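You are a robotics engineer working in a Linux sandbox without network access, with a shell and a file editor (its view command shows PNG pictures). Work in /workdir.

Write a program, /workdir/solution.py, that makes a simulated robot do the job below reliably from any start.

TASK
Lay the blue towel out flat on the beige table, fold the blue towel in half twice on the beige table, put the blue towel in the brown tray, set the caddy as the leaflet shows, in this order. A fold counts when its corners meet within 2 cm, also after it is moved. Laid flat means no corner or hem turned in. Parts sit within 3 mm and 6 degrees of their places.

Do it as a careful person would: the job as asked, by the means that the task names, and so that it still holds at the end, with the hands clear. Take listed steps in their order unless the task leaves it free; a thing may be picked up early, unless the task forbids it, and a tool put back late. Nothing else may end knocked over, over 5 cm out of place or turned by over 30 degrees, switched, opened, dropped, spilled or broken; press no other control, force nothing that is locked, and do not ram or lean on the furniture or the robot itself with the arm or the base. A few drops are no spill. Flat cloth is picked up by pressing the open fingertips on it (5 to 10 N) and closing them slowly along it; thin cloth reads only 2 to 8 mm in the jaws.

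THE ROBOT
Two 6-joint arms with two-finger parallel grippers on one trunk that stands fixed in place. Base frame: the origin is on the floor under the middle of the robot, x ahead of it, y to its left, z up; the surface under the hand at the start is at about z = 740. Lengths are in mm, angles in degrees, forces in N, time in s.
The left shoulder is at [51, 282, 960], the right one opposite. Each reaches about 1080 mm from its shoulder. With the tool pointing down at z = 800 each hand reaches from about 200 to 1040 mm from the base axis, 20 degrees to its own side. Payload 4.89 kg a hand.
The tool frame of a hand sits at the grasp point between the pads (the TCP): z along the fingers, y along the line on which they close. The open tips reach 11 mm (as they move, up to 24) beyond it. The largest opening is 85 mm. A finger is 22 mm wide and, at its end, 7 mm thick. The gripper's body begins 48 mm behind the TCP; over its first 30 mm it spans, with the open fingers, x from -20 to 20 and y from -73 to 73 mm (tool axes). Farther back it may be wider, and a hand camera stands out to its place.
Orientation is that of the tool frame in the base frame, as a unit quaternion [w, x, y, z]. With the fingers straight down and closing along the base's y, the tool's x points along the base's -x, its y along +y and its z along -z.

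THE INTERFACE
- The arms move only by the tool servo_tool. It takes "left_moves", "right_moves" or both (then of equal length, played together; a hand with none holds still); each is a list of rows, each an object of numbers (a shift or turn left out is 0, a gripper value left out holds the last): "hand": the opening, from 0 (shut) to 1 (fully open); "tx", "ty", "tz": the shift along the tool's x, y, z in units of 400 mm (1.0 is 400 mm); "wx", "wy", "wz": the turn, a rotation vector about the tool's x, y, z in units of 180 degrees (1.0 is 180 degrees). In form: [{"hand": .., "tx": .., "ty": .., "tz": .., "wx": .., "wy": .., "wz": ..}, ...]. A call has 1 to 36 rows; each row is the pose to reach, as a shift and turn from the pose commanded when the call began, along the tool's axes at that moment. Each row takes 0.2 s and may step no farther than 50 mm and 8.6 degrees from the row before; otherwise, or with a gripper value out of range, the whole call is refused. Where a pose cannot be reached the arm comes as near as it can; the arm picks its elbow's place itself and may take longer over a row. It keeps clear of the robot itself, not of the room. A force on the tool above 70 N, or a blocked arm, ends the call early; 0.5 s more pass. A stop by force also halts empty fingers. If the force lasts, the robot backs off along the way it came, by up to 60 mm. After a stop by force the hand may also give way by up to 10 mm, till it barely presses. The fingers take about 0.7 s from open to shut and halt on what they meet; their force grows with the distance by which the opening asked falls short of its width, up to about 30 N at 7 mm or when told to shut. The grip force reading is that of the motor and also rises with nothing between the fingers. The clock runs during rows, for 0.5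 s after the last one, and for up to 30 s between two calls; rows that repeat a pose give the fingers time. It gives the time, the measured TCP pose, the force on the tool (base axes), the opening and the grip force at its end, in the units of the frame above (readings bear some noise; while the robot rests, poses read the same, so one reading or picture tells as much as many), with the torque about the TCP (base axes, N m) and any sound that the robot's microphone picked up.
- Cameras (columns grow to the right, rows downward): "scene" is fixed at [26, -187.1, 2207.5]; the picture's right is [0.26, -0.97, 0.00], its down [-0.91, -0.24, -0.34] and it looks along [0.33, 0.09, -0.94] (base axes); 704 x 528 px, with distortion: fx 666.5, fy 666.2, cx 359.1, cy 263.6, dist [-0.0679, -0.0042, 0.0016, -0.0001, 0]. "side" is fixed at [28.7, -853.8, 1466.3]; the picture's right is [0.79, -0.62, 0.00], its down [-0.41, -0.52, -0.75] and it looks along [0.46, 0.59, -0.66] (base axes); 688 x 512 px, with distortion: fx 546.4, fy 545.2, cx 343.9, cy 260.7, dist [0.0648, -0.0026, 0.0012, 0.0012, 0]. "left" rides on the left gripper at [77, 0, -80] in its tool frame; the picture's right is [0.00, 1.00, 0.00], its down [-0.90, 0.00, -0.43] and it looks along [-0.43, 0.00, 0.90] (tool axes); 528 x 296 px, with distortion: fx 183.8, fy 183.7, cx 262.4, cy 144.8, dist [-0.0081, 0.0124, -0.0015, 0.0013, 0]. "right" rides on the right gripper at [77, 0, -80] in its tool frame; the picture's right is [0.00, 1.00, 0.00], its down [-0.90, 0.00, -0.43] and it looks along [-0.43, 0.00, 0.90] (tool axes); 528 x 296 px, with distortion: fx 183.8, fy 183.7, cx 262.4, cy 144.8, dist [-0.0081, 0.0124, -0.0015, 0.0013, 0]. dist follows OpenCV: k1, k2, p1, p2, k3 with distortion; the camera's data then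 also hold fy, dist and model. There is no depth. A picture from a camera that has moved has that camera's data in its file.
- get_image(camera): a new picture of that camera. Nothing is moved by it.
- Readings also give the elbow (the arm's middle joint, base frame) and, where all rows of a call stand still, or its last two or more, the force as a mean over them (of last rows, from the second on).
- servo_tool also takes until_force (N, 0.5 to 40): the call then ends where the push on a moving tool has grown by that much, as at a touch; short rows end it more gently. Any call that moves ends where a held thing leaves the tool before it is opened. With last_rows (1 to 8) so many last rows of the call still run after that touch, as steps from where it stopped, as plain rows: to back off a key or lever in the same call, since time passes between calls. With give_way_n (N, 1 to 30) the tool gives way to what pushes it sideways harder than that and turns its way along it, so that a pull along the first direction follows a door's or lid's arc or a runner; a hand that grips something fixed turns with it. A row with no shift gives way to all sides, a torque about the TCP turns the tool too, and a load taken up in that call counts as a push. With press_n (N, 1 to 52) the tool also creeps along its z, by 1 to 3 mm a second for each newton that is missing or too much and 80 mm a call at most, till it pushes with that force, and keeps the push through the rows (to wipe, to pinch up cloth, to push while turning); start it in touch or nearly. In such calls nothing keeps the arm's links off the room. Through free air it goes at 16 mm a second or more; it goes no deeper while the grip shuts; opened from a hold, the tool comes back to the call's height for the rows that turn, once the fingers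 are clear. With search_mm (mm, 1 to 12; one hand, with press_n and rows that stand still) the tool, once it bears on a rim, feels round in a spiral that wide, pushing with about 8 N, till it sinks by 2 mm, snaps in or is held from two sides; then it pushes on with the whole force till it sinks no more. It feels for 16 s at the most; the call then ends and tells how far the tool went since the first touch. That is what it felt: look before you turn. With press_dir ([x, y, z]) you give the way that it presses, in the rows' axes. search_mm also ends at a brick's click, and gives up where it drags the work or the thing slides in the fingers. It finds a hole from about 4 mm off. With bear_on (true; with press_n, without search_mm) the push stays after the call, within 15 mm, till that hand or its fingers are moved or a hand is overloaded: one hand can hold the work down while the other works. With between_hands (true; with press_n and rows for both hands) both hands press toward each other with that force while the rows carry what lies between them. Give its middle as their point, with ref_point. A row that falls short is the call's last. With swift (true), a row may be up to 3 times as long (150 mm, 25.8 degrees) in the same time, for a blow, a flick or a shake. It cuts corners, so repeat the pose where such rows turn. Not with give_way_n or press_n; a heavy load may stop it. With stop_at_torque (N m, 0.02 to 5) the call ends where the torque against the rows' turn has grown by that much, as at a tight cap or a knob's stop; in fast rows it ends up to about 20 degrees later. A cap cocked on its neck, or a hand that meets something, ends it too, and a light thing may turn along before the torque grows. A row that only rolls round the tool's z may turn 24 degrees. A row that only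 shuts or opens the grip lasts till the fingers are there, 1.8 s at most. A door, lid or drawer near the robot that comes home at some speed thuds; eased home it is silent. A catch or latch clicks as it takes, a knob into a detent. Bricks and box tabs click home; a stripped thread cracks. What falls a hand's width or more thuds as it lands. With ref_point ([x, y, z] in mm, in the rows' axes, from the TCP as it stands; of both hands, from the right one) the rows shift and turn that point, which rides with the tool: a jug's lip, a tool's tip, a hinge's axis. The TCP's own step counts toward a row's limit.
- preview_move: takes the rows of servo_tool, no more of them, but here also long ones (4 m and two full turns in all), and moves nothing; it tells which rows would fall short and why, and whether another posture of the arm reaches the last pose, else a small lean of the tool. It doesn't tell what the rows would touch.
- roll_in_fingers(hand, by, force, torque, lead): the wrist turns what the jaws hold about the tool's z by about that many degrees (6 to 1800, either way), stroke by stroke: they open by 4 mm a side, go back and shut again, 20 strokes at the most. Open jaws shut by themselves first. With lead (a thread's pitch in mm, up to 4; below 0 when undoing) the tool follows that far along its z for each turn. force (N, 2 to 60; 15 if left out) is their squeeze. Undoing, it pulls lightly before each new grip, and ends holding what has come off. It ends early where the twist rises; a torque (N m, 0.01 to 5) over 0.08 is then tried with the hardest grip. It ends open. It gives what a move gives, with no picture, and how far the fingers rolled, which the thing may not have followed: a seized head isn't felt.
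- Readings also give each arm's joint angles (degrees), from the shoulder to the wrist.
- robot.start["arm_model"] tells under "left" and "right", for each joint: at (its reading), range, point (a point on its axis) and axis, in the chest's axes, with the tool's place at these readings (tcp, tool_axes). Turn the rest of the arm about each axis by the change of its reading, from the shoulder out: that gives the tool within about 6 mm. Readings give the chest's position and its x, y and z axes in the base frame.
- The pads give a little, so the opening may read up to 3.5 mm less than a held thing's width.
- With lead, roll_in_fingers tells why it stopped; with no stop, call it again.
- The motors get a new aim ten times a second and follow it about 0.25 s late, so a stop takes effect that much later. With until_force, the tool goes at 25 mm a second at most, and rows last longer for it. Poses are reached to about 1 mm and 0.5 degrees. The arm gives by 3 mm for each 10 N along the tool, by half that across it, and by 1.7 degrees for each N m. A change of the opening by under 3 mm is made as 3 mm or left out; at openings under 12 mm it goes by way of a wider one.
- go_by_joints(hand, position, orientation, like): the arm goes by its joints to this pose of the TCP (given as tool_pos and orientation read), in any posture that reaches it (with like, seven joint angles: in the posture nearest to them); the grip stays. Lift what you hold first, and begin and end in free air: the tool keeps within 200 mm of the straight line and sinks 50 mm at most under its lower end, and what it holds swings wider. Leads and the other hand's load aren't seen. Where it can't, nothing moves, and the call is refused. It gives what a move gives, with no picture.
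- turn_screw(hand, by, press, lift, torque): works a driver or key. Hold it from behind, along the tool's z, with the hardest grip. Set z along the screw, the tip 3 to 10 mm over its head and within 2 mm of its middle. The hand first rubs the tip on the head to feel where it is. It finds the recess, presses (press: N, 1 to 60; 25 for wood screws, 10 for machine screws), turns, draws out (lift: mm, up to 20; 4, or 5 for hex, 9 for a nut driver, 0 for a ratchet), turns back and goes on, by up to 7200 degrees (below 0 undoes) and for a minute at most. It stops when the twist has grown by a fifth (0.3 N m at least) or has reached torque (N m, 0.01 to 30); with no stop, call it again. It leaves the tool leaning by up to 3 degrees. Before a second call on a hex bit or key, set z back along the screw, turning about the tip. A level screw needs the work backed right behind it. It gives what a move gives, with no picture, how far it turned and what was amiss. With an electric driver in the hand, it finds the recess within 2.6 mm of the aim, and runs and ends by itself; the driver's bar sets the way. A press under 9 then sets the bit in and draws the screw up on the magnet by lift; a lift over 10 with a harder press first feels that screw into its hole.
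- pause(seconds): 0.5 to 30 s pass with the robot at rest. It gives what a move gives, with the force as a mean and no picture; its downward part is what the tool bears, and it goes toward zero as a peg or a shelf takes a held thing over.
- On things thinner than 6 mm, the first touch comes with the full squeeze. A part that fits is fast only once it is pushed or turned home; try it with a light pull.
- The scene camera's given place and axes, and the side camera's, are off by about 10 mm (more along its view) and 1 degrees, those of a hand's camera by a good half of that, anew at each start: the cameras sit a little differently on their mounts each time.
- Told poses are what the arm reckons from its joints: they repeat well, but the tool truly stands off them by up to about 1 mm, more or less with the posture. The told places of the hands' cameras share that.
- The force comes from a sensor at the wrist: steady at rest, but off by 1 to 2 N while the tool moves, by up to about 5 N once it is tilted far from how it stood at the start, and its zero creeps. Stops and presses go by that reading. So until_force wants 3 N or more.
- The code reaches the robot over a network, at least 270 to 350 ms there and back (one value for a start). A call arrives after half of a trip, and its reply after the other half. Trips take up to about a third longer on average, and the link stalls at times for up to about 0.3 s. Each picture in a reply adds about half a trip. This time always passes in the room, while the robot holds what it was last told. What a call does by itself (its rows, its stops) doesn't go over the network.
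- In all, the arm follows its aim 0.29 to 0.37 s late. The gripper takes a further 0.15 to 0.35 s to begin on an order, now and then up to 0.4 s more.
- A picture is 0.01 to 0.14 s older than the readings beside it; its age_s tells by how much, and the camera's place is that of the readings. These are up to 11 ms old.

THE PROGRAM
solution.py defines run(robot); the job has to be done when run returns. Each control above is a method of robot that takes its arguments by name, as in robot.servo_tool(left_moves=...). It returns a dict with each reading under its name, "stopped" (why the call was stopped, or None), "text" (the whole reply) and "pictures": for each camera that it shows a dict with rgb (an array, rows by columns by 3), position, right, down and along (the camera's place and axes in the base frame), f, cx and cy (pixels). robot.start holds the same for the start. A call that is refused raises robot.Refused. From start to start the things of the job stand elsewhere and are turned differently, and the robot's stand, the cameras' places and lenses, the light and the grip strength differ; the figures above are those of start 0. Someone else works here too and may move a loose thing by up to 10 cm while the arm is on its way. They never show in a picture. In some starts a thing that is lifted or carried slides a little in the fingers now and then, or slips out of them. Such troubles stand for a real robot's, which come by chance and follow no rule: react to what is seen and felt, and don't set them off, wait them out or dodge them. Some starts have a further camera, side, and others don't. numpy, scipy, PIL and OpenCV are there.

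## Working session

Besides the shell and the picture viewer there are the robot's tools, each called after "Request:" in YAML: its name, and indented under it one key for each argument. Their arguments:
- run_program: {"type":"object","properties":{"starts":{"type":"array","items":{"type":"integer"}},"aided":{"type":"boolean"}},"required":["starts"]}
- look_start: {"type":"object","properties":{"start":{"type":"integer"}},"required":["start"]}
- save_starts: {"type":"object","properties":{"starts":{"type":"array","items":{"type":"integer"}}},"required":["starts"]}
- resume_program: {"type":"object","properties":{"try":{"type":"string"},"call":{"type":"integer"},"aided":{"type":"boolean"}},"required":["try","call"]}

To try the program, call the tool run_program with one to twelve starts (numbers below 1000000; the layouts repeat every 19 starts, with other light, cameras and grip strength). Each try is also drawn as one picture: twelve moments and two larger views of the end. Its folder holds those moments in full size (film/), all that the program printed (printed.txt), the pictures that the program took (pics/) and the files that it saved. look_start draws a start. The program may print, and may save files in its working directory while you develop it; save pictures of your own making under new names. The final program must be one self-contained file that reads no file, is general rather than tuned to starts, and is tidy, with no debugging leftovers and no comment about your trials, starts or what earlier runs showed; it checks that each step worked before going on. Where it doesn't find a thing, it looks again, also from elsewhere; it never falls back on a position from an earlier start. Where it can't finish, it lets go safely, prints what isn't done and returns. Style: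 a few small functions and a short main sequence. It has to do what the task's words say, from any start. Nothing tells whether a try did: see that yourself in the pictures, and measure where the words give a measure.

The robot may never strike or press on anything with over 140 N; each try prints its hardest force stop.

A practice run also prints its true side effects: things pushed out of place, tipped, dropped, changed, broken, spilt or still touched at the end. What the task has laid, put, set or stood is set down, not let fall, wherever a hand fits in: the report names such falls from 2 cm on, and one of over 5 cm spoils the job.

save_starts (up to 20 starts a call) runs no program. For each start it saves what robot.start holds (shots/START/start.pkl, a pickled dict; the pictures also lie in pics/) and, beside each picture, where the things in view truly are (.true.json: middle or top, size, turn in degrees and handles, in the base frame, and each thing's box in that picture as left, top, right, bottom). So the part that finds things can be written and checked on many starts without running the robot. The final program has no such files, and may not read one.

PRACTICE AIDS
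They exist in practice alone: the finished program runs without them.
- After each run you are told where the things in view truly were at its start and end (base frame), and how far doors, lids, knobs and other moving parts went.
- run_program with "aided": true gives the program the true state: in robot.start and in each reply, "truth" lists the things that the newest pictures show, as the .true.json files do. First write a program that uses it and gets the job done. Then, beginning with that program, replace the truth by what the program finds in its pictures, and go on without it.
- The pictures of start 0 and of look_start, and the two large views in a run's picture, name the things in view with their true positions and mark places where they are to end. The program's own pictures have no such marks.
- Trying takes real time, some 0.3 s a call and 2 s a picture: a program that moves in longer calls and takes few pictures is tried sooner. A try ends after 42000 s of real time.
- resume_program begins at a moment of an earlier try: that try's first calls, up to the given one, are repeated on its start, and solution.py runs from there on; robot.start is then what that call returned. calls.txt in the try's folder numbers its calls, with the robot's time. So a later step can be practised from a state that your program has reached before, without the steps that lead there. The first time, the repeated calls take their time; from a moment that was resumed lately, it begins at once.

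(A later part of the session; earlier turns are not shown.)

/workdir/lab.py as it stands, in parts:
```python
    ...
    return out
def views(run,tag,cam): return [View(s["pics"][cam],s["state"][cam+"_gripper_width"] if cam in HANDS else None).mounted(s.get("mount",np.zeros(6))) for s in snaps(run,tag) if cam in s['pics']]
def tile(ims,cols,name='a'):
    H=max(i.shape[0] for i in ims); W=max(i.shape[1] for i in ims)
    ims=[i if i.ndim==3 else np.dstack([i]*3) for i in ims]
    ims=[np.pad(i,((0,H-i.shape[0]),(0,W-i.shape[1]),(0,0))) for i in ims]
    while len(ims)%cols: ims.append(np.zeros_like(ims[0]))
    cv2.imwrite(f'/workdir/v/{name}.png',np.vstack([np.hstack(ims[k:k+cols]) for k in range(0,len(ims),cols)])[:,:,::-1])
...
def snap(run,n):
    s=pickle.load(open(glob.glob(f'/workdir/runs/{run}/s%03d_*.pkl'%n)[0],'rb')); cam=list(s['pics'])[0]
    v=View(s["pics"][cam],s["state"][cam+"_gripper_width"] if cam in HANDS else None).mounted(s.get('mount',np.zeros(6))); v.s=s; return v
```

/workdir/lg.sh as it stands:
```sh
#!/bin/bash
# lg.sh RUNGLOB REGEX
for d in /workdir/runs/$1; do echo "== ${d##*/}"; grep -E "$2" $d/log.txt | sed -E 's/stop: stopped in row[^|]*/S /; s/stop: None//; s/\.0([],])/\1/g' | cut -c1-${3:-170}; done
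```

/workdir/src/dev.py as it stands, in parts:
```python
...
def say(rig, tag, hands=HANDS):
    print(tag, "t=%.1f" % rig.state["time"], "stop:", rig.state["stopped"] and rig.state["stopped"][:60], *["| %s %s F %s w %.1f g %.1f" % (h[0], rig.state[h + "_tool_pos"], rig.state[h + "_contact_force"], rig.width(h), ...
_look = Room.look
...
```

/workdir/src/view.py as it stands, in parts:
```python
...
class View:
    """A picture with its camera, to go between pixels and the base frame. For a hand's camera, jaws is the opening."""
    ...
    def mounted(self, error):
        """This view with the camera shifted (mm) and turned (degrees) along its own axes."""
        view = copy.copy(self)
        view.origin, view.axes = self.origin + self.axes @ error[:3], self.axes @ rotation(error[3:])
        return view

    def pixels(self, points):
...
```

View /workdir/v/a.png

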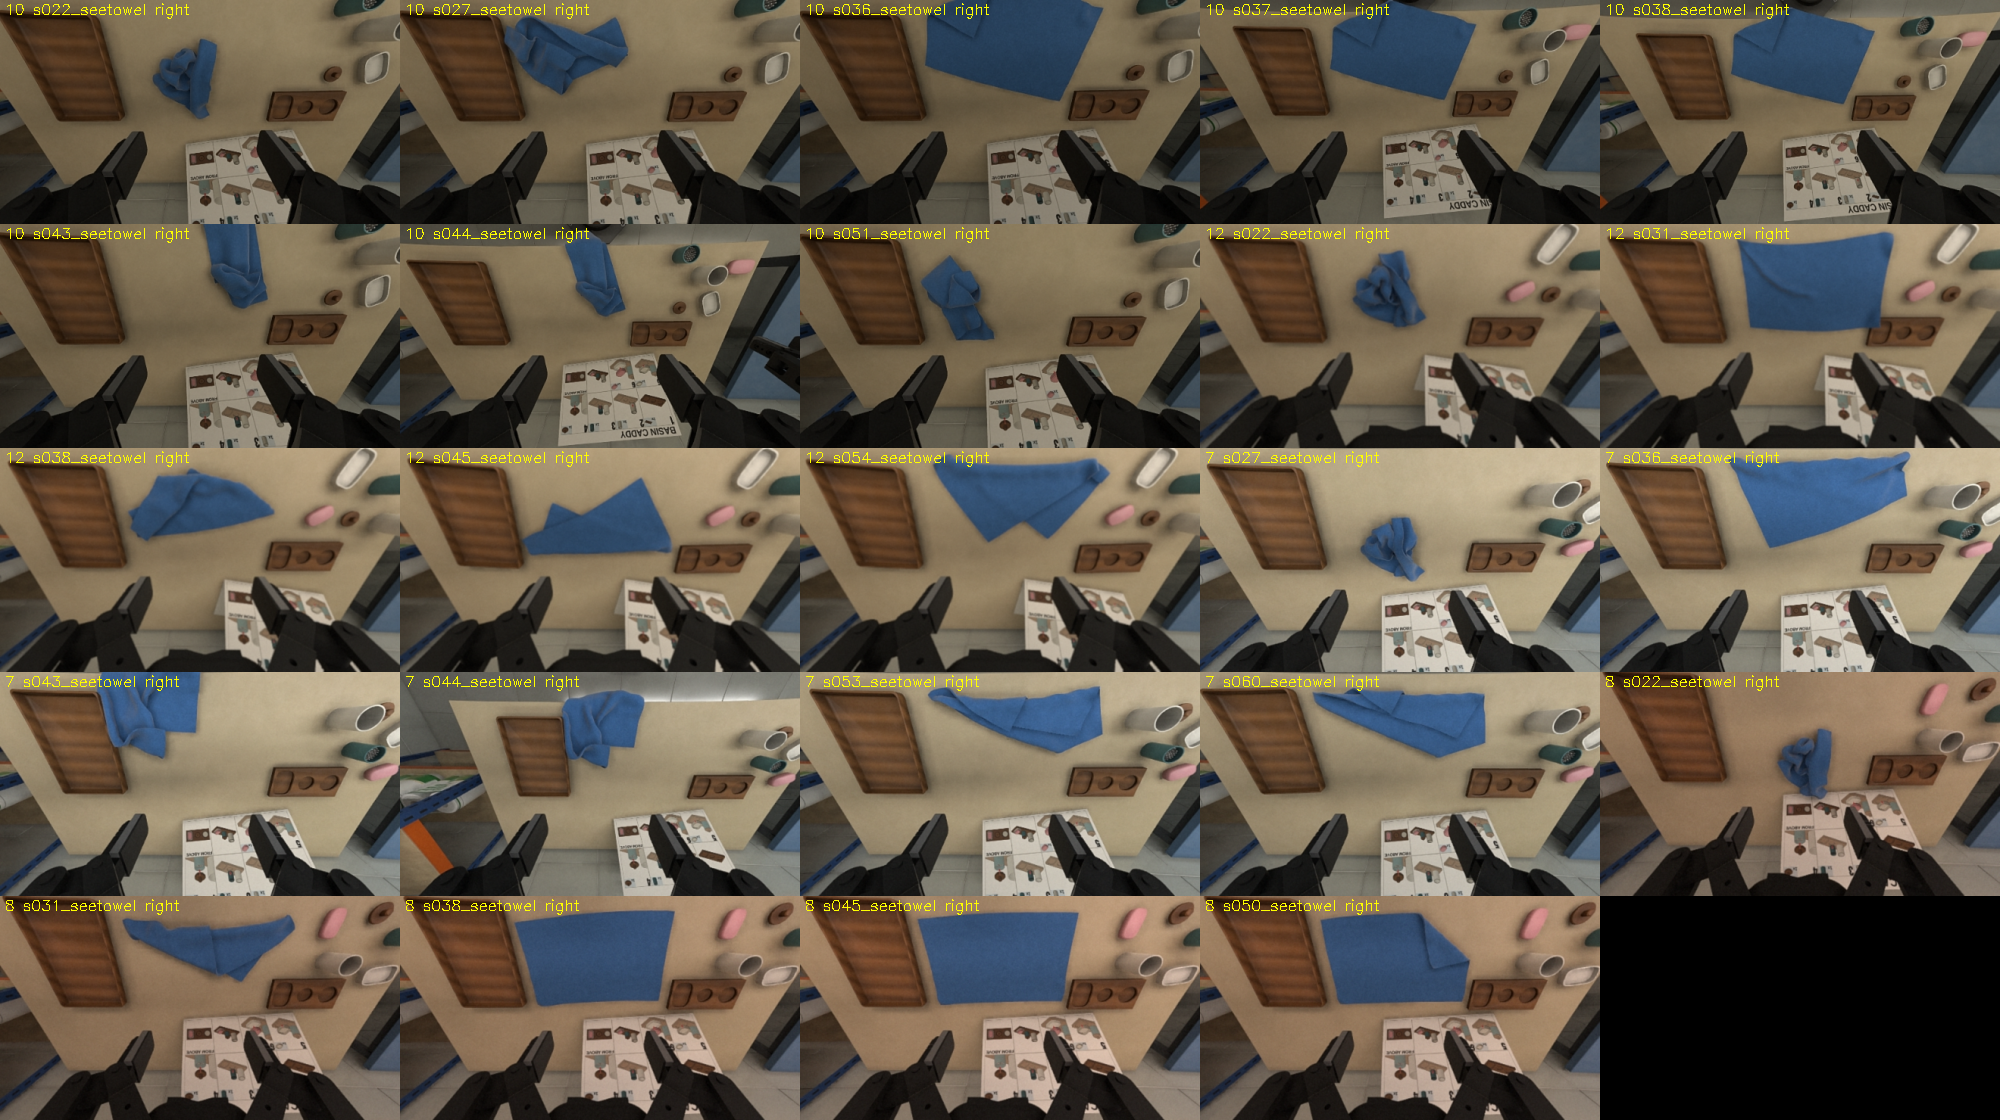

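```bash
cd /workdir && for k in 8 12; do ./lg.sh "012_start$k" 'seetowel|FLAT|HEM|TIP|TRAIL|^shut|^taut|WHY|TROUBLE|trailed|taut (side|scene)' 260 | sed -E 's/np.float64//g; s/array//g; s/Tip\(place=//g; s/inward=//g; s/share=//g; s/ +/ /g; s/\(\[/[/g; s/\]\)/]/g' | cut -c1-190; done
```

```text
== 012_start8
LOOK 22 seetowel right t=114.0 ('(449,-251,743) (538,-364,748) (625,-196,743) (408,-203,743)', 0.24)
FLAT? [184. 260.] 0.2653642653642654 [61. 82. 13. 13.] [(0.3), (0.38), (0.33), (0.38), (0.34)]
TIP [ 399.7, -240.8], [0.9, 0.3], (0.29837251356238703)) 5
shut t=126.1 | r [424.7, -237.2, 784.3] F [-0.3, 0.1, -0.7] w 4.7 g 24.3
PEEK 25 trailed side t=134.2 ('(413,-345,743) (440,-149,746) (337,-357,802) (388,-472,1001)', 0.35)
TRAILING [ 441.7, -152.8], [-0.3, -0.9], (0.3164560652025318)) 300.37235915061115
shut t=149.4 | l [429.8, -178.7, 777.3] F [-0.6, -0.1, -1] w 3.9 g 25.2
taut 501 t=158.3 S | l [557.6, -20.9, 1059.8] F [0.1, -2.7, -0.8] w 3.9 g 24.6 | r [557.2, -522.3, 1060.5] F [-0.1, 2.9, -0.5] w 4.7 g 24.4
PEEK 30 taut side t=158.3 ('(523,-177,862) (557,-21,1043) (522,-289,989) (527,-542,1031)', 0.31)
LOOK 31 seetowel right t=173.4 ('(492,-160,746) (334,-22,743) (343,-276,743) (306,-523,743)', 0.4)
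FLAT? [189.5 501.9] 0.403028083028083 [ 16. 3. 134. 112.] [(0.29), (0.33), (0.34)]
HEM [ 307.7, -522.8], [0.6, 0.8], (0.2929477937703434)) [ 489.7, -158.8], [-1. , -0.3], (0.3309226753146474)) 407 0.98 True
HEM [ 307.7, -522.8], [0.6, 0.8], (0.2929477937703434)) [301.7, -44.8], [ 0.9, -0.4], (0.3381560533707052)) 478 0.93 True
shut t=191.8 | l [463.9, -166.9, 777.7] F [0.6, 0.4, -1.9] w 2.9 g 24.6
shut t=208.6 | r [324.3, -497.7, 778.9] F [0.5, 0.6, -0.3] w 6.0 g 4.5
taut 421 t=216.6 S | l [288, -92.4, 1060.7] F [0.1, -2.6, -0.9] w 2.3 g 24.4 | r [287.7, -513.4, 1060.2] F [-0.5, 2.8, 0.2] w 6.0 g 5.3
PEEK 37 taut side t=216.6 ('(288,-93,1041) (248,-85,780) (268,-535,797) (291,-514,1035)', 0.18)
LOOK 38 seetowel right t=232.3 ('(561,-89,747) (288,-93,749) (311,-549,743) (575,-533,743)', 0.99)
FLAT? [287. 462.7] 1.016882376882377 [11. 14. 12. 10.] [(0.31), (0.37), (0.31), (0.33)]
HEM [ 313.7, -548.8], [0.6, 0.8], (0.314647525938517)) [289.7, -92.8], [ 0.7, -0.7], (0.3254979245226039)) 457 1.0 False
HEM [ 579.7, -526.8], [-0.8, 0.6], (0.3707055261229659)) [561.7, -88.8], [-0.7, -0.7], (0.3074146058824592)) 438 1.0 True
shut t=249.6 | l [541.1, -111.7, 776.9] F [-0.6, -0.4, -0.7] w 3.9 g 3.1
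shut t=262.0 | r [552.4, -513.8, 778.3] F [0.2, 0.6, -1] w 3.9 g 24.9
taut 429 t=270.5 S | l [288.2, -88.6, 1060.4] F [-0.2, -2.6, -0.9] w 4.4 g 3.6 | r [288, -517.3, 1059.2] F [-0.4, 3.2, -0.7] w 3.9 g 24.7
PEEK 44 taut side t=270.5 ('(288,-90,1049) (273,-88,787) (284,-544,805) (285,-518,1039)', 0.17)
LOOK 45 seetowel right t=285.5 ('(564,-77,749) (293,-80,743) (304,-538,743) (578,-523,743)', 1.0)
FLAT? [284.9 464.7] 1.0262922262922263 [13. 9. 10. 6.] [(0.32), (0.36), (0.31), (0.31)]
HEM [ 303.7, -534.8], [0.7, 0.7], (0.31645580220253156)) [295.7, -80.8], [ 0.7, -0.7], (0.305606386618445)) 454 1.0 True
HEM [ 575.7, -522.8], [-0.8, 0.6], (0.36166389480289324)) [565.7, -76.8], [-0.8, -0.7], (0.3056062516184448)) 446 1.0 True
shut t=298.6 | l [314.3, -103.7, 778.3] F [0.4, -0.4, -1.2] w 4.4 g 25.3
WHY t=315.2 stopped in row 2 (right hand): the held thing left the tool; the commanded pose is now the measured one {'right': ([ 328., -516., 779.], -45, [-1., 0.], [ 327.9, -516.1, 779.2], 
shut t=315.2 S | r [327.9, -516.1, 779.2] F [-0.5, 0.2, -0.7] w 0.0 g 20.4
TROUBLE the fingers caught no cloth
LOOK 50 seetowel right t=332.0 ('(564,-77,748) (443,-197,759) (306,-530,744) (574,-524,743)', 0.91)
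FLAT? [280.3 464.6] 0.9348310948310948 [107. 14. 8. 5.] [(0.31), (0.35), (0.29)]
HEM [ 571.7, -524.8], [-0.8, 0.7], (0.352622294482821)) [563.7, -74.8], [-0.7, -0.7], (0.2857147437142854)) 450 1.0 True
shut t=349.3 | l [542.9, -98.5, 777] F [-0.2, 0.6, -0.7] w 3.6 g 4.3
shut t=362.1 | r [553.8, -497.8, 777] F [-0.1, 0, -0.9] w 3.9 g 25.0
taut 423 t=370.6 S | l [288.6, -92.1, 1060.5] F [0.5, -2.2, -0.3] w 3.9 g 4.8 | r [287.3, -515, 1060.3] F [-0.8, 2.6, -0.4] w 4.4 g 24.7
PEEK 56 taut side t=370.6 ('(288,-93,1048) (260,-93,790) (265,-540,805) (285,-514,1036)', 0.2)
TROUBLE the towel could not be laid flat
== 012_start12
LOOK 22 seetowel right t=110.4 ('(695,-188,743) (800,-259,744) (835,-60,743) (643,-213,759)', 0.27)
FLAT? [206.4 245.8] 0.28174196174196176 [16. 56. 79. 9.] [(0.25), (0.32), (0.3), (0.33)]
TIP [836. , -63.2], [-0.2, -1. ], (0.3001810808264013)) 4
shut t=126.7 | r [831.2, -91.9, 777.7] F [-0.3, 0.1, -0.5] w 3.3 g 5.5
PEEK 25 trailed side t=134.6 ('(745,7,743) (630,-18,743) (730,-303,1011) (720,-308,744)', 0.36)
TRAILING [632. , -19.2], [ 0.8, -0.6], (0.30018137082640145)) 300.70866002283526
shut t=149.7 | l [654.6, -34.4, 778.5] F [0.8, 0, -0.5] w 4.0 g 37.0
taut 425 t=157.6 S | l [871, 91.8, 1060.5] F [0.3, -1.8, -0.1] w 4.0 g 37.0 | r [870.5, -333.4, 1059.5] F [0, 2.3, -0.4] w 4.0 g 7.4
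PEEK 30 taut side t=157.6 ('(888,119,814) (875,90,1036) (871,-333,1040) (871,-323,767)', 0.17)
LOOK 31 seetowel right t=171.6 ('(858,115,775) (599,100,743) (607,-322,754) (871,-330,744)', 0.94)
FLAT? [292.2 468. ] 0.9844200244200244 [24. 16. 27. 10.] [(0.24), (0.32), (0.3)]
HEM [ 876. , -327.2], [-0.7, 0.7], (0.3200726557305606)) [870. , 132.8], [-0.6, -0.8], (0.3001813878264014)) 460 1.0 False
TIP [ 612. , -325.2], [0.8, 0.7], (0.24412315664195286)) 2
shut t=188.0 | r [633.7, -306.5, 778.7] F [-0.3, 0.4, -0.5] w 3.3 g 10.3
PEEK 34 trailed side t=196.4 ('(746,89,749) (726,-168,751) (729,-303,1012) (823,-355,765)', 0.4)
TRAILING [748. , 88.8], [-0.4, -0.9], (0.2730564598661846)) 392.9804877558666
shut t=214.7 | l [735.3, 62.6, 781] F [0.4, 0.1, 0.3] w 0.0 g 0.2
TROUBLE the fingers caught no cloth
LOOK 38 seetowel right t=232.1 ('(740,81,750) (730,-176,743) (787,-380,749) (817,-365,744)', 0.48)
FLAT? [183.7 470.9] 0.48338624338624336 [109. 80. 23. 17.] [(0.35), (0.31), (0.36), (0.34), (0.27)]
HEM [ 792. , -383.2], [-0.3, 1. ], (0.36166378980289327)) [734. , 82.8], [-0.1, -1. ], (0.26763148307414114)) 470 0.97 True
HEM [ 742. , -381.2], [0.5, 0.9], (0.3146474899385171)) [734. , 82.8], [-0.1, -1. ], (0.26763148307414114)) 464 0.49 True
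HEM [ 832. , -333.2], [-1., 0.], (0.33815568437070515)) [734. , 82.8], [-0.1, -1. ], (0.26763148307414114)) 427 1.0 True
shut t=244.8 | l [737.3, 52, 779.8] F [0.9, 0.7, 0.1] w 3.6 g 36.8
shut t=257.7 | r [794.5, -315.4, 784.6] F [-0.2, 0, -0.1] w 5.0 g 36.8
taut 484 t=266.9 S | l [600.6, 88.8, 1059] F [-0.2, -2.1, -0.3] w 3.6 g 36.8 | r [599.5, -395, 1059.9] F [-0.3, 2, -0.3] w 5.0 g 36.8
PEEK 44 taut side t=266.9 ('(594,92,1047) (584,-31,843) (612,-436,1022) (599,-297,883)', 0.15)
LOOK 45 seetowel right t=281.3 ('(873,102,743) (639,-36,743) (829,-424,743) (709,-301,743)', 0.61)
FLAT? [237. 529.4] 0.6207895807895808 [109. 138. 13. 3.] [(0.32), (0.34), (0.33), (0.3), (0.32)]
HEM [ 836. , -425.2], [0.4, 0.9], (0.3417723628987342)) [644. , -35.2], [ 1. , -0.3], (0.31645630920253165)) 435 0.88 False
HEM [ 888. , -411.2], [-0.8, 0.6], (0.329114161050633)) [644. , -35.2], [ 1. , -0.3], (0.31645630920253165)) 448 0.73 False
HEM [ 714. , -301.2], [1. , 0.3], (0.321880779994575)) [874. , 98.8], [-0.7, -0.7], (0.30018132582640156)) 431 0.47 False
TIP [644. , -35.2], [ 1. , -0.3], (0.31645630920253165)) 2
shut t=294.1 | r [670, -43.7, 778.5] F [0.3, -0.7, -0.2] w 4.0 g 36.6
PEEK 48 trailed side t=302.4 ('(802,-374,786) (729,-302,1006) (687,-41,753) (757,-112,743)', 0.31)
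TRAILING [756. , -41.2], [-0.4, -0.9], (0.334539244842676)) 263.2826442498143
shut t=316.1 | l [742, -65.3, 781.3] F [0.1, -0.6, 0.4] w 5.0 g 23.1
taut 453 t=324.4 S | l [869.5, 104.6, 1058.5] F [-0.3, -0.6, -0.3] w 5.0 g 22.9 | r [870.8, -348.2, 1059.7] F [0, 2, -0.4] w 4.0 g 37.2
PEEK 53 taut side t=324.4 ('(912,-186,865) (871,-347,1035) (839,-6,801) (889,102,974)', 0.29)
LOOK 54 seetowel right t=338.4 ('(838,-191,743) (612,-331,759) (825,12,743) (658,131,761)', 0.62)
FLAT? [248. 500.3] 0.6329344729344729 [ 19. 118. 118. 26.] [(0.33), (0.31), (0.35), (0.3)]
HEM [ 614. , -341.2], [0.3, 0.9], (0.3254973135226038)) [822. , 16.8], [-1. , -0.2], (0.34719735369077753)) 414 0.44 True
HEM [ 838. , -193.2], [-1. , 0.2], (0.31283919867450277)) [634. , 156.8], [ 0.1, -1. ], (0.29837285656238693)) 405 0.78 True
shut t=355.2 | l [637.1, 120.6, 783.4] F [0.1, 0.2, 0.1] w 5.0 g 37.0
shut t=372.2 | r [807.5, -185, 778.6] F [0.6, 0.7, -0.7] w 4.3 g 4.9
taut 400 t=380.0 S | l [600.1, 46.7, 1060.3] F [0.1, -1.5, -0.2] w 5.0 g 37.2 | r [599.5, -353.3, 1059.8] F [0, 2, -0.6] w 4.3 g 4.2
PEEK 60 taut side t=380.0 ('(600,-354,1035) (578,-361,806) (626,74,819) (613,41,1052)', 0.16)
TROUBLE the towel could not be laid flat
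```

```bash
cd /workdir && cat > tl.sh <<'E'
#!/bin/bash
./lg.sh "$1" "${2:-seetowel|FLAT|HEM|TIP|TRAIL|^shut|^taut|WHY|TROUBLE|trailed|taut (side|scene)}" 300 | sed -E 's/np.float64//g; s/array//g; s/Tip\(place=//g; s/inward=//g; s/share=//g; s/ +/ /g; s/\(\[/[/g; s/\]\)/]/g; s/(\.[0-9][0-9])[0-9]+/\1/g; s/ F \[[^]]*\]//g' | cut -c1-${3:-170}
E
chmod +x tl.sh; ./tl.sh 012_start7; ./tl.sh 012_start10
```

```text
== 012_start7
LOOK 27 seetowel right t=161.6 ('(685,-58,743) (785,-153,744) (846,44,743) (643,-48,761)', 0.27)
FLAT? [205.7 249.2] 0.26 [22. 30. 73. 51.] [(0.37), (0.37), (0.34), (0.36), (0.3), (0.34)]
TIP [846. , 41.3], [ 0.1, -1. ], (0.30)) 6
shut t=178.2 | r [847.5, 13.7, 777.8] w 3.1 g 7.6
PEEK 30 trailed side t=186.4 ('(650,65,743) (571,116,743) (628,-204,1009) (636,-227,745)', 0.38)
TRAILING [738. , 131.3], [-0.6, -0.8], (0.35)) 351.52
shut t=200.8 | l [715.4, 100.7, 782.8] w 6.0 g 15.4
taut 482 t=209.4 S | l [769.5, 220.8, 1060.2] w 6.0 g 16.2 | r [770, -261.6, 1060] w 3.1 g 19.4
PEEK 35 taut side t=209.4 ('(762,266,945) (743,164,927) (768,-262,1039) (768,-145,795)', 0.17)
LOOK 36 seetowel right t=224.1 ('(582,264,745) (609,180,743) (495,-243,748) (750,-155,744)', 0.7)
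FLAT? [277.8 470.4] 0.72 [121. 4. 14. 44.] [(0.28), (0.32), (0.31)]
HEM [ 748. , -158.7], [-0.8, 0.5], (0.31)) [582. , 263.3], [-0.4, -0.9], (0.31)) 453 1.0 True
shut t=240.3 | l [573.4, 234.3, 778.9] w 3.6 g 2.8
shut t=253.0 | r [723.6, -139.9, 777.6] w 4.8 g 19.9
taut 440 t=261.6 S | l [500.4, 167.9, 1060.2] w 1.7 g 0.9 | r [500.2, -272.4, 1059.9] w 4.3 g 20.0
PEEK 42 taut side t=261.6 ('(620,-86,743) (525,-72,743) (588,-361,840) (502,-272,1044)', 0.28)
TROUBLE the towel slipped out of the fingers
LOOK 43 seetowel right t=282.6 ('(619,-66,743) (523,-90,743) (593,-266,745) (609,-159,755)', 0.43)
LOOK 44 seetowel right t=285.5 ('(619,-66,743) (523,-90,743) (593,-266,745) (609,-159,755)', 0.43)
FLAT? [271.4 275.8] 0.45 [52. 36. 86. 15.] [(0.37), (0.31), (0.32)]
TIP [616. , -66.7], [-0.7, -0.7], (0.32)) 2
shut t=302.1 | r [598.3, -90.5, 778.1] w 4.1 g 2.4
PEEK 47 trailed side t=310.1 ('(627,-202,1008) (695,-105,786) (606,78,743) (666,72,743)', 0.29)
TRAILING [574. , 119.3], [ 0.7, -0.7], (0.31)) 325.94
shut t=325.1 | l [594.9, 103.7, 781.6] w 3.6 g 19.7
taut 479 t=334.1 S | l [769.3, 218.5, 1059.5] w 3.1 g 20.3 | r [769.7, -260, 1061.1] w 2.4 g 20.2
PEEK 52 taut side t=334.1 ('(767,-260,1038) (780,-20,967) (771,261,912) (783,172,951)', 0.22)
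LOOK 53 seetowel right t=348.3 ('(518,-248,759) (615,-24,757) (625,261,746) (627,185,748)', 0.42)
FLAT? [180.4 518.5] 0.42 [ 11. 144. 51. 43.] [(0.26), (0.32), (0.32)]
HEM [ 518. , -254.7], [0.1, 1. ], (0.26)) [504. , 215.3], [ 0.8, -0.5], (0.32)) 470 0.98 True
shut t=365.0 | l [531.6, 198.1, 781.5] w 6.0 g 6.4
shut t=377.4 | r [537.7, -217.8, 782.3] w 2.9 g 20.3
taut 472 t=386.8 S | l [800.1, 183.2, 1060] w 6.5 g 6.3 | r [800.1, -288.7, 1060.3] w 3.1 g 19.8
PEEK 59 taut side t=386.8 ('(784,-287,1027) (825,-61,993) (811,232,928) (813,132,948)', 0.19)
LOOK 60 seetowel right t=402.1 ('(512,-287,743) (565,-77,760) (646,218,745) (631,125,748)', 0.49)
FLAT? [186.1 520.7] 0.49 [ 13. 132. 48. 40.] [(0.28), (0.34), (0.35)]
HEM [ 516. , -294.7], [0.5, 0.9], (0.28)) [514. , 177.3], [ 0.8, -0.6], (0.34)) 472 1.0 True
shut t=414.8 | l [543.2, 160.6, 781.7] w 4.8 g 13.1
shut t=431.5 | r [530.6, -263.8, 781.6] w 5.5 g 3.8
taut 455 t=440.8 S | l [800.4, 175.2, 1060.4] w 4.8 g 13.0 | r [800.3, -280.1, 1060.4] w 4.3 g 19.2
PEEK 66 taut side t=440.8 ('(806,-285,1034) (800,-226,804) (806,214,916) (817,121,952)', 0.16)
TROUBLE the towel could not be laid flat
== 012_start10
LOOK 22 seetowel right t=112.8 ('(468,-106,743) (558,-212,743) (668,-65,743) (437,-50,751)', 0.25)
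FLAT? [197.3 264.5] 0.26 [73. 89. 12. 11.] [(0.3), (0.38), (0.36), (0.33), (0.34)]
TIP [424., -95.], [0.9, 0.3], (0.30)) 5
shut t=129.1 | r [450.4, -88.8, 784.6] w 6.7 g 9.7
PEEK 25 trailed side t=137.1 ('(510,-52,743) (465,-16,744) (455,-163,776) (449,-243,1032)', 0.23)
TRAILING [508., -51.], [-1. , -0.3], (0.30)) 202.31
LOOK 27 seetowel right t=151.7 ('(500,-49,743) (465,-16,744) (469,-169,768) (387,-351,755)', 0.38)
FLAT? [238.1 318.6] 0.39 [116. 19. 52. 20.] [(0.32), (0.33), (0.33), (0.32)]
TIP [372., -55.], [ 0.9, -0.3], (0.32)) 3
shut t=164.0 | r [398, -65, 781.7] w 4.8 g 21.9
PEEK 30 trailed side t=172.1 ('(519,-202,885) (503,-219,913) (395,-89,743) (484,-25,744)', 0.33)
TRAILING [362., -67.], [ 0.9, -0.4], (0.32)) 221.88
shut t=192.3 | l [392.8, -65.3, 780.7] w 4.1 g 21.1
taut 410 t=200.1 S | l [618.9, 134.4, 1059.7] w 4.1 g 21.9 | r [620, -275.8, 1060.4] w 4.8 g 22.3
PEEK 35 taut side t=200.1 ('(695,-299,918) (631,-193,982) (603,132,1007) (594,84,801)', 0.23)
LOOK 36 seetowel right t=214.3 ('(492,-334,743) (419,-175,748) (357,173,743) (619,103,743)', 0.9)
LOOK 37 seetowel right t=216.7 ('(492,-334,743) (419,-175,748) (357,173,743) (619,103,743)', 0.9)
LOOK 38 seetowel right t=218.6 ('(492,-334,743) (419,-175,748) (357,173,743) (619,103,743)', 0.9)
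FLAT? [279.9 464.3] 0.92 [101. 18. 9. 6.] [(0.32), (0.33), (0.29)]
HEM [ 496., -331.], [-0.5, 0.9], (0.32)) [618., 103.], [-0.9, -0.5], (0.32)) 451 1.0 True
shut t=231.0 | l [593.4, 88.4, 778.3] w 4.4 g 22.2
shut t=247.8 | r [482.7, -306, 779.4] w 3.7 g 4.4
WHY t=253.1 stopped in row 11 (right hand): the held thing left the tool; the commanded pose is now the measured one {'left': ([ 350., 82., 1060.], -43, [0., 0.], [ 349.6
TROUBLE the towel slipped out of the fingers
LOOK 43 seetowel right t=269.4 ('(301,-100,662) (322,-31,635) (442,67,751) (519,21,769)', 0.3)
LOOK 44 seetowel right t=271.9 ('(301,-100,662) (322,-31,635) (442,67,751) (519,21,769)', 0.3)
FLAT? [151.3 298.1] 0.28 [40. 30. 48. 6.] [(0.31), (0.32), (0.38)]
TIP [532., 113.], [-0.4, -0.9], (0.31)) 1
shut t=288.1 | r [517, 87.5, 784.8] w 4.1 g 6.8
PEEK 47 trailed side t=295.7 ('(405,-41,743) (430,-38,770) (412,-234,959) (448,-256,743)', 0.24)
TRAILING [408., -39.], [ 1. , -0.2], (0.27)) 225.49
shut t=311.0 | l [436.7, -48.9, 784.7] w 2.2 g 21.4
WHY t=316.7 stopped in row 12 (left hand): the held thing left the tool; the commanded pose is now the measured one {'left': ([ 620., 124., 1060.], 0, [0., 0.], [ 622.1, 
TROUBLE the towel slipped out of the fingers
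LOOK 51 seetowel right t=332.7 ('(664,-119,747) (606,-167,757) (439,-186,753) (449,-218,743)', 0.27)
FLAT? [166.2 292. ] 0.28 [37. 23. 48. 34.] [(0.35), (0.32), (0.32), (0.35), (0.3)]
TIP [ 664., -121.], [-0.5, -0.9], (0.31)) 5
shut t=348.9 | r [651, -145.2, 778.1] w 3.7 g 5.5
PEEK 54 trailed side t=357.2 ('(479,-254,1018) (482,-281,750) (504,56,745) (397,-25,743)', 0.28)
TRAILING [502., 55.], [-0.9, -0.3], (0.30)) 309.51
WHY t=373.7 stopped in row 2 (left hand): the held thing left the tool; the commanded pose is now the measured one {'left': ([474., 45., 784.], -71, [ 0., -0.], [474.7, 4
shut t=373.7 S | l [474.7, 45.4, 784.2] w 0.0 g 17.8
TROUBLE the fingers caught no cloth
TROUBLE the towel could not be laid flat
```

```bash
cd /workdir && cat > shut.py <<'E'
from lab import *
ims=[]
for run in sorted(glob.glob('runs/'+sys.argv[1])):
    for f in sorted(glob.glob(run+'/s*_%s.pkl'%(sys.argv[2] if len(sys.argv)>2 else 'shut'))):
        s=pickle.load(open(f,'rb')); h=list(s['pics'])[0]
        im=s['pics'][h]['rgb'][70:230,174:354].astype(float); im=np.clip(im*150/np.percentile(im,90),0,255).astype(np.uint8).copy()
        cv2.putText(im,'%s/%s w%.1f g%.0f'%(run.split('start')[1],f.split('/')[-1][1:4],s['state'][h+'_gripper_width'],s['state'][h+'_grasp_force']),(2,12),0,0.42,(255,255,0),1); ims.append(im)
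tile(ims,9)
E
python3 shut.py '012_*'
```

```text
(no output)
```

View /workdir/v/a.png

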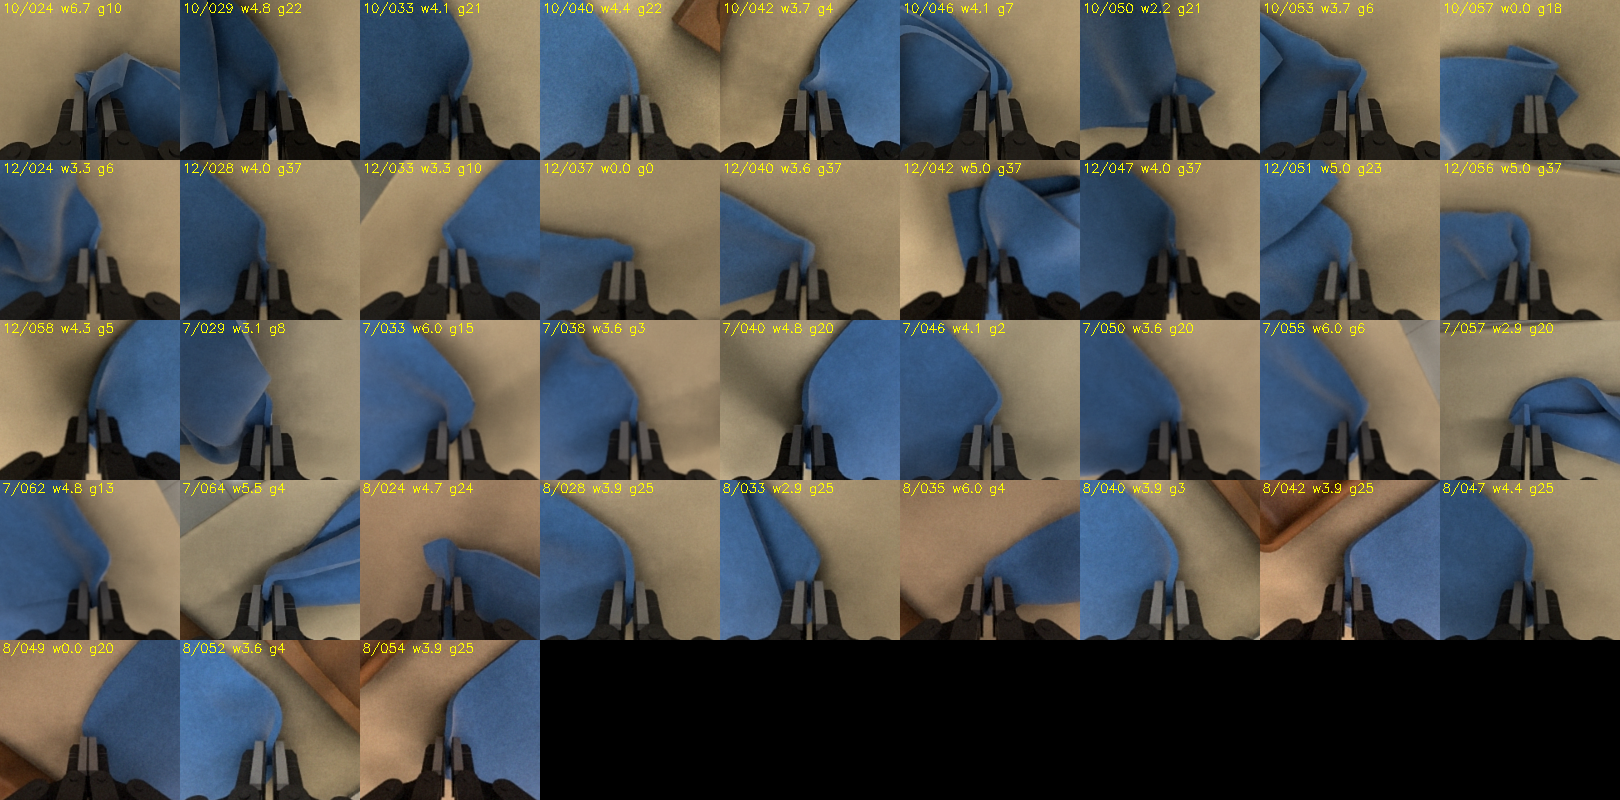

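```bash
cd /workdir && cat > depth.py <<'E'
from lab import *
def things(st):
    t=st.get('truth'); t=t.get('things',t) if isinstance(t,dict) else t
    return {a['name']:a for a in t or []}
def rel(st,h):
    t=things(st).get('blue towel')
    if not t: return None
    c=np.array(t['own_corners']); p=np.array(st[h+'_tool_pos']); R=Rotation.from_quat(np.roll(st[h+'_orientation'],-1)).as_matrix()
    d=(c-p)@R; d=d[np.linalg.norm(d,axis=1).argmin()]
    return '(%3d,%3d,up%3d)'%(d[0],d[1],24-d[2])
for run in sorted(glob.glob('runs/'+sys.argv[1])):
    fs=sorted(glob.glob(run+'/s[0-9]*.pkl')); S=[(f,pickle.load(open(f,'rb'))) for f in fs if f[:-4].endswith(('shut','raised','taut','trailed','seetowel'))]
    for i,(f,s) in enumerate(S):
        if f.endswith('shut.pkl'):
            h=list(s['pics'])[0]; out=[]
            for f2,s2 in S[i:]:
                if f2.endswith('seetowel.pkl'): break
                st=s2['state']
                if f2==f or not f2.endswith('shut.pkl'): out.append('%s %s w%.1f g%.0f'%(f2.split('_')[-1][:2],rel(st,h),st[h+'_gripper_width'],st[h+'_grasp_force']))
            print(run.split('start')[1],f.split('/')[-1][1:4],h[0],' | '.join(out))
E
python3 depth.py '012_*'
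```

```text
10 024 r sh ( 28, 10,up 27) w6.7 g10 | tr ( 31,  8,up 25) w4.4 g22
10 029 r sh (-68,-36,up-13) w4.8 g22 | tr (-23, 35,up-91) w4.4 g22 | ra (-11, 86,up-55) w4.8 g22 | ta (-10, 83,up-54) w4.8 g22
10 033 l sh ( 21,-10,up-13) w4.1 g21 | ra ( 16,  1,up-30) w4.1 g22 | ta ( 15, -2,up-28) w4.1 g22
10 040 l sh (  0,  0,up  0) w4.4 g22
10 042 r sh (  1,  0,up  0) w3.7 g4
10 046 r sh (-27,-57,up  7) w4.1 g7 | tr ( 67, 18,up-47) w4.1 g6
10 050 l sh ( -9,  0,up  2) w2.2 g21
10 053 r sh (  0,  0,up 11) w3.7 g6 | tr (  0,  0,up 12) w3.3 g5
10 057 l sh (  1, 33,up-12) w0.0 g18
12 024 r sh (  0,  0,up  3) w3.3 g6 | tr (  0,  0,up  4) w3.3 g5 | ra (  0,  0,up  4) w3.3 g5 | ta (  0,  0,up  4) w4.0 g7
12 028 l sh (  2,  0,up  0) w4.0 g37 | ra (  0,  0,up  0) w4.0 g37 | ta (  0,  0,up  0) w4.0 g37
12 033 r sh (  0,  0,up  5) w3.3 g10 | tr (  0,  0,up  5) w3.3 g9
12 037 l sh (  3,  0,up -2) w0.0 g0
12 040 l sh (  7,  0,up 12) w3.6 g37 | ra (  7,  0,up 12) w3.6 g36 | ta (  7,  0,up 12) w3.6 g37
12 042 r sh ( 60,  0,up  4) w5.0 g37 | ra ( 48,-20,up -6) w5.0 g37 | ta ( 37,-21,up-13) w5.0 g37
12 047 r sh (  1,  1,up  0) w4.0 g37 | tr (  0,  0,up  0) w4.0 g36 | ra (  0,  0,up  0) w4.0 g37 | ta (  0,  1,up  0) w4.0 g37
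12 051 l sh (-31,-30,up-14) w5.0 g23 | ra (  2, -1,up-65) w5.0 g23 | ta ( -6,  3,up-62) w5.0 g23
12 056 l sh (-14,  0,up 15) w5.0 g37 | ra (-14,  0,up 15) w5.0 g37 | ta (-14,  0,up 15) w5.0 g37
12 058 r sh (  0,  0,up  0) w4.3 g5 | ra (  0,  0,up  0) w4.0 g4 | ta (  0,  0,up  0) w4.3 g4
7 029 r sh (  2,  0,up  2) w3.1 g8 | tr (  1,  0,up  3) w2.9 g7 | ra (  1,  0,up  3) w2.9 g7 | ta (  2,  0,up  3) w3.1 g19
7 033 l sh ( 26,-64,up-15) w6.0 g15 | ra (  2, 43,up-87) w6.0 g15 | ta (  7, 45,up-90) w6.0 g16
7 038 l sh (  2,  0,up  3) w3.6 g3 | ra (  3,  0,up  2) w3.6 g2 | ta (-182,-156,up-293) w1.7 g1
7 040 r sh ( -2, -1,up  8) w4.8 g20 | ra ( -1, -1,up  8) w4.3 g20 | ta ( -1,  0,up  8) w4.3 g20
7 046 r sh (  3,  0,up  1) w4.1 g2 | tr (  2,  0,up  1) w2.4 g19 | ra (  2,  0,up  0) w2.4 g20 | ta (  2,  0,up  0) w2.4 g20
7 050 l sh ( 14,-33,up-14) w3.6 g20 | ra (-25,  0,up-92) w3.1 g20 | ta (-13,-46,up-84) w3.1 g20
7 055 l sh (-41,-84,up -9) w6.0 g6 | ra ( -9, -4,up-100) w6.0 g6 | ta ( 35,-39,up-88) w6.5 g6
7 057 r sh ( 20,  0,up -8) w2.9 g20 | ra ( 15,  0,up -9) w2.9 g20 | ta ( 16,  0,up -9) w3.1 g20
7 062 l sh (-24,-88,up -9) w4.8 g13 | ra (-16, -9,up-95) w4.8 g13 | ta ( 33,-45,up-84) w4.8 g13
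7 064 r sh ( -8, -1,up -2) w5.5 g4 | ra ( -8,  0,up -2) w5.5 g4 | ta ( -7, -1,up -2) w4.3 g19
8 024 r sh ( 32,-16,up -5) w4.7 g24 | tr ( 30,-19,up -6) w4.7 g24 | ra ( 29,-21,up -3) w4.7 g25 | ta ( 30,-19,up -5) w4.7 g24
8 028 l sh (  0,  0,up  6) w3.9 g25 | ra (  0,  0,up  7) w3.6 g24 | ta (  0,  0,up  7) w3.9 g25
8 033 l sh ( -1,  0,up  4) w2.9 g25 | ra ( -1,  0,up  5) w2.3 g24 | ta (  0,  0,up  4) w2.3 g24
8 035 r sh ( -6,  0,up  0) w6.0 g4 | ra ( -8,  0,up  0) w5.7 g4 | ta ( -7,  0,up  0) w6.0 g5
8 040 l sh ( -1,  0,up 11) w3.9 g3 | ra ( -1, -1,up 12) w3.9 g3 | ta (  0, -1,up 12) w4.4 g4
8 042 r sh (  1,  0,up  3) w3.9 g25 | ra (  1,  0,up  3) w3.9 g25 | ta (  1,  0,up  3) w3.9 g25
8 047 l sh ( -1,  0,up  0) w4.4 g25
8 049 r sh (  4,  0,up -2) w0.0 g20
8 052 l sh ( -1,  0,up 11) w3.6 g4 | ra ( -1,  0,up 10) w3.6 g5 | ta (  0, -1,up 11) w3.9 g5
8 054 r sh (  0, -1,up  0) w3.9 g25 | ra (  0, -1,up  0) w4.4 g24 | ta (  0,  0,up  0) w4.4 g25
```

```bash
cd /workdir && cat > tr.py <<'E'
from lab import *
def things(st):
    t=st.get('truth'); t=t.get('things',t) if isinstance(t,dict) else t
    return {a['name']:a for a in t or []}
ims=[]
tags=sys.argv[2].split(',')
for run in sorted(r for g in sys.argv[1].split(',') for r in glob.glob('runs/'+g)):
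    for f in sorted(glob.glob(run+'/s[0-9]*.pkl')):
        if f.split('_')[-1][:-4] not in tags and f.split('/')[-1][1:4].lstrip('0') not in tags: continue
        s=pickle.load(open(f,'rb')); h=list(s['pics'])[0]; v=View(s['pics'][h]).mounted(s.get('mount',np.zeros(6)))
        im=v.rgb.astype(float); im=np.clip(im*170/np.percentile(im,85),0,255).astype(np.uint8).copy()
        t=things(s['state']).get('blue towel'); H,W=im.shape[:2]; c=(W//2,H//2)
        if t:
            px=v.pixels(np.array(t['own_corners']))
            for i,p in enumerate(px): cv2.circle(im,(int(p[0]),int(p[1])),2,[(255,0,0),(0,255,0),(255,255,0),(255,0,255)][i],-1)
            c=(px.min(0)+px.max(0))/2
        x=int(np.clip(c[0]-160,0,W-320)); y=int(np.clip(c[1]-110,0,H-220)); im=im[y:y+220,x:x+320].copy()
        cv2.putText(im,'%s/%s'%(run.split('start')[1],f.split('/')[-1][1:-4]),(2,12),0,0.45,(255,255,0),1); ims.append(im)
tile(ims,int(sys.argv[3]) if len(sys.argv)>3 else 6)
E
python3 tr.py '012_*' trailed,trail
```

```text
(no output)
```

View /workdir/v/a.png

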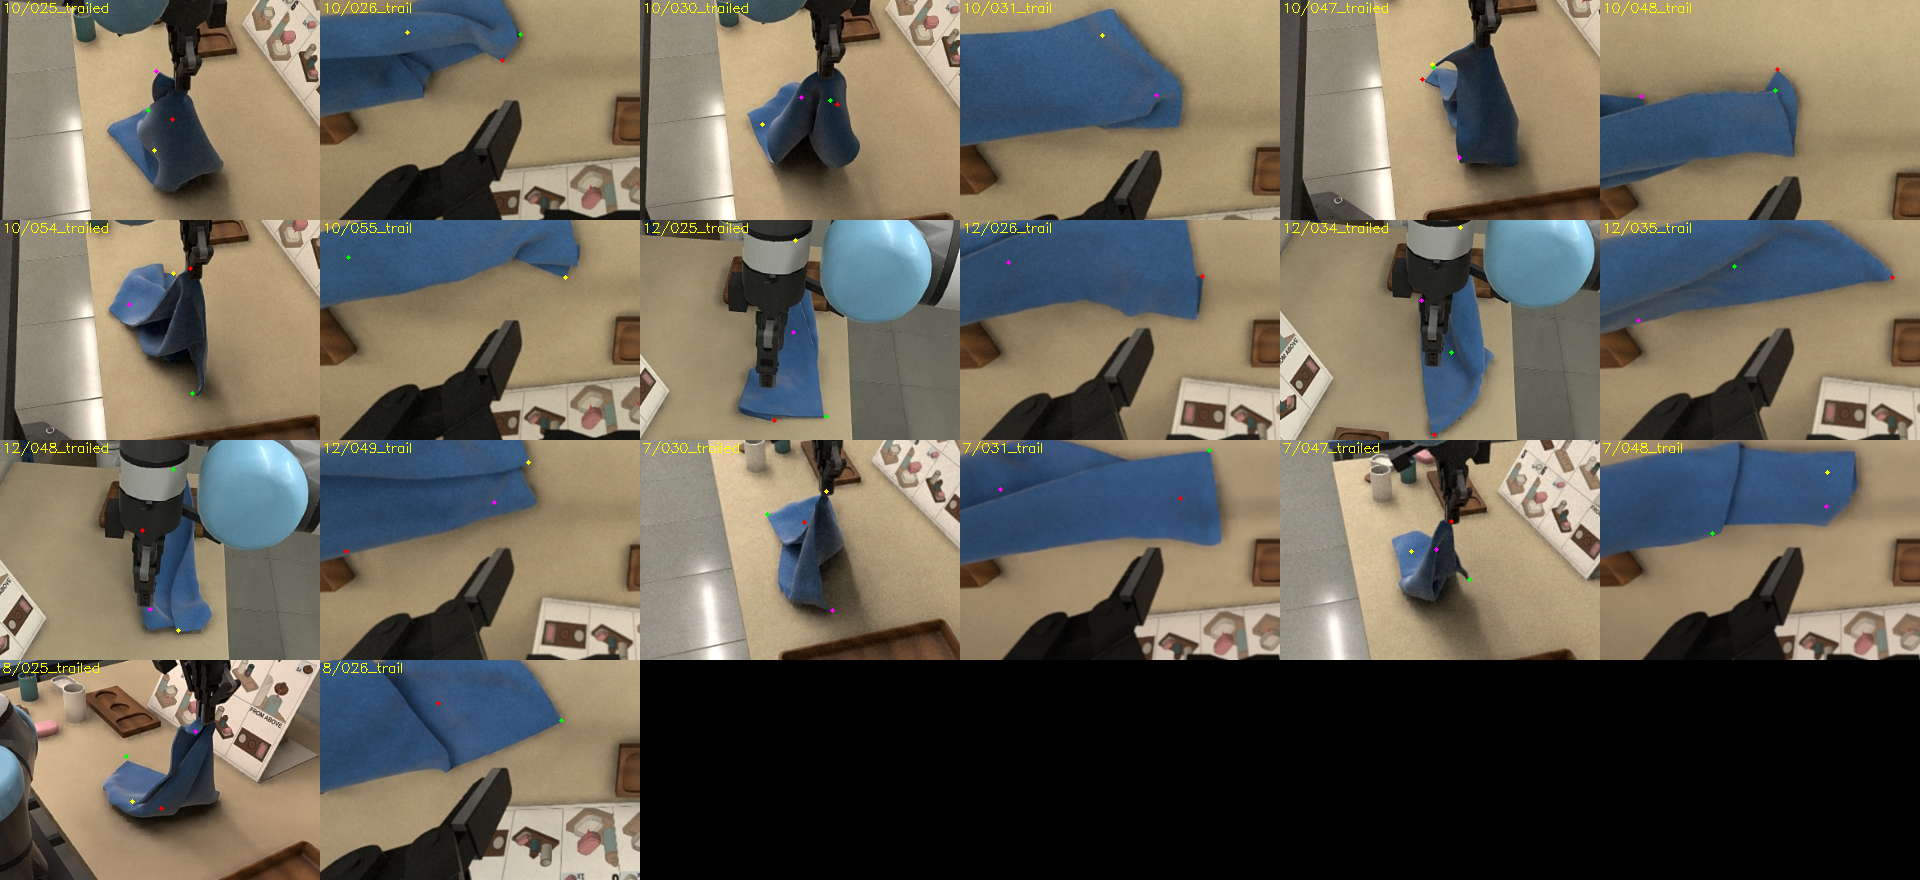

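```bash
cd /workdir && grep -hE '^(touch|shut)' runs/012_start{8,12}/log.txt | sed -E 's/stop: [^|]*//; s/F \[([^,]*),([^,]*),([^]]*)\]/Fz\3/' | paste - - | awk '{print $7,$8,$9,"->",$(NF-6),$(NF-2),$NF}' | column -c 160; python3 show.py 012_start2 left 14,16,17,19 4 500; cp v/a.png v/b.png; python3 show.py 012_start4 left 22,23,24,26 4 500; python3 -c "
import cv2,numpy as np
cv2.imwrite('v/a.png',np.vstack([cv2.imread('v/b.png'),cv2.imread('v/a.png')]))
from lab import *
for n in (16,17,20): print(snap('012_start2',n).s['poses'])
print(snap('012_start4',24).s['poses'],snap('012_start4',24).s['state']['left_tool_pos'])
"; sed -n 76,84p runs/012_start4/calls.txt
```

```text
{'tray': (array([ 468.45, -580.89,    0.24]), 740.0), 'caddy': (array([588.84, 164.91,  90.18]), 740.0), 'mug': (array([459.95,  97.66,  -4.15]), 740.0), 'bud jar': (array([464.06,  96.88, -11.22]), 740.0), 'jar lid': (array([333.28, 218.39, -32.92]), 740.0), 'soap dish': (array([327.11,  20.39,  88.52]), 740.0), 'soap': (array([435.31, 203.83, -85.48]), 740.0)}
{'tray': (array([ 468.45, -580.89,    0.24]), 740.0), 'caddy': (array([588.84, 164.91,  90.18]), 740.0), 'mug': (array([459.95,  97.66,  -4.15]), 740.0), 'bud jar': (array([464.06,  96.88, -11.22]), 740.0), 'jar lid': (array([333.28, 218.39, -32.92]), 740.0), 'soap dish': (array([327.11,  20.39,  88.52]), 740.0), 'soap': (array([435.31, 203.83, -85.48]), 740.0)}
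{'tray': (array([ 468.45, -580.89,    0.24]), 740.0), 'caddy': (array([588.84, 164.91,  90.18]), 740.0), 'mug': (array([460.15,  98.26,  -4.77]), 740.0), 'bud jar': (array([464.06,  96.88, -11.22]), 740.0), 'jar lid': (array([333.28, 218.39, -32.92]), 740.0), 'soap dish': (array([327.11,  20.39,  88.52]), 740.0), 'soap': (array([435.31, 203.83, -85.48]), 740.0)}
{'tray': (array([517.17, -79.9 ,  -0.43]), 740.0), 'caddy': (array([638.58, 665.41,  90.16]), 740.0), 'mug': (array([532.96, 774.82,  14.9 ]), 740.0), 'bud jar': (array([395.7 , 691.2 ,  -9.53]), 740.0), 'jar lid': (array([494.8 , 662.  ,  20.69]), 740.0), 'soap dish': (array([388.2 , 606.21,   1.78]), 740.0), 'soap': (array([430.36, 785.49, -40.17]), 740.0)} [389.3, 579.6, 794.0]
76 133.0 s servo_tool
77 133.3 s get_image
78 135.6 s servo_tool
79 137.0 s servo_tool
80 139.2 s servo_tool
81 139.5 s get_image
82 141.4 s servo_tool
83 141.8 s get_image
84 144.1 s servo_toolbash: column: command not found
```

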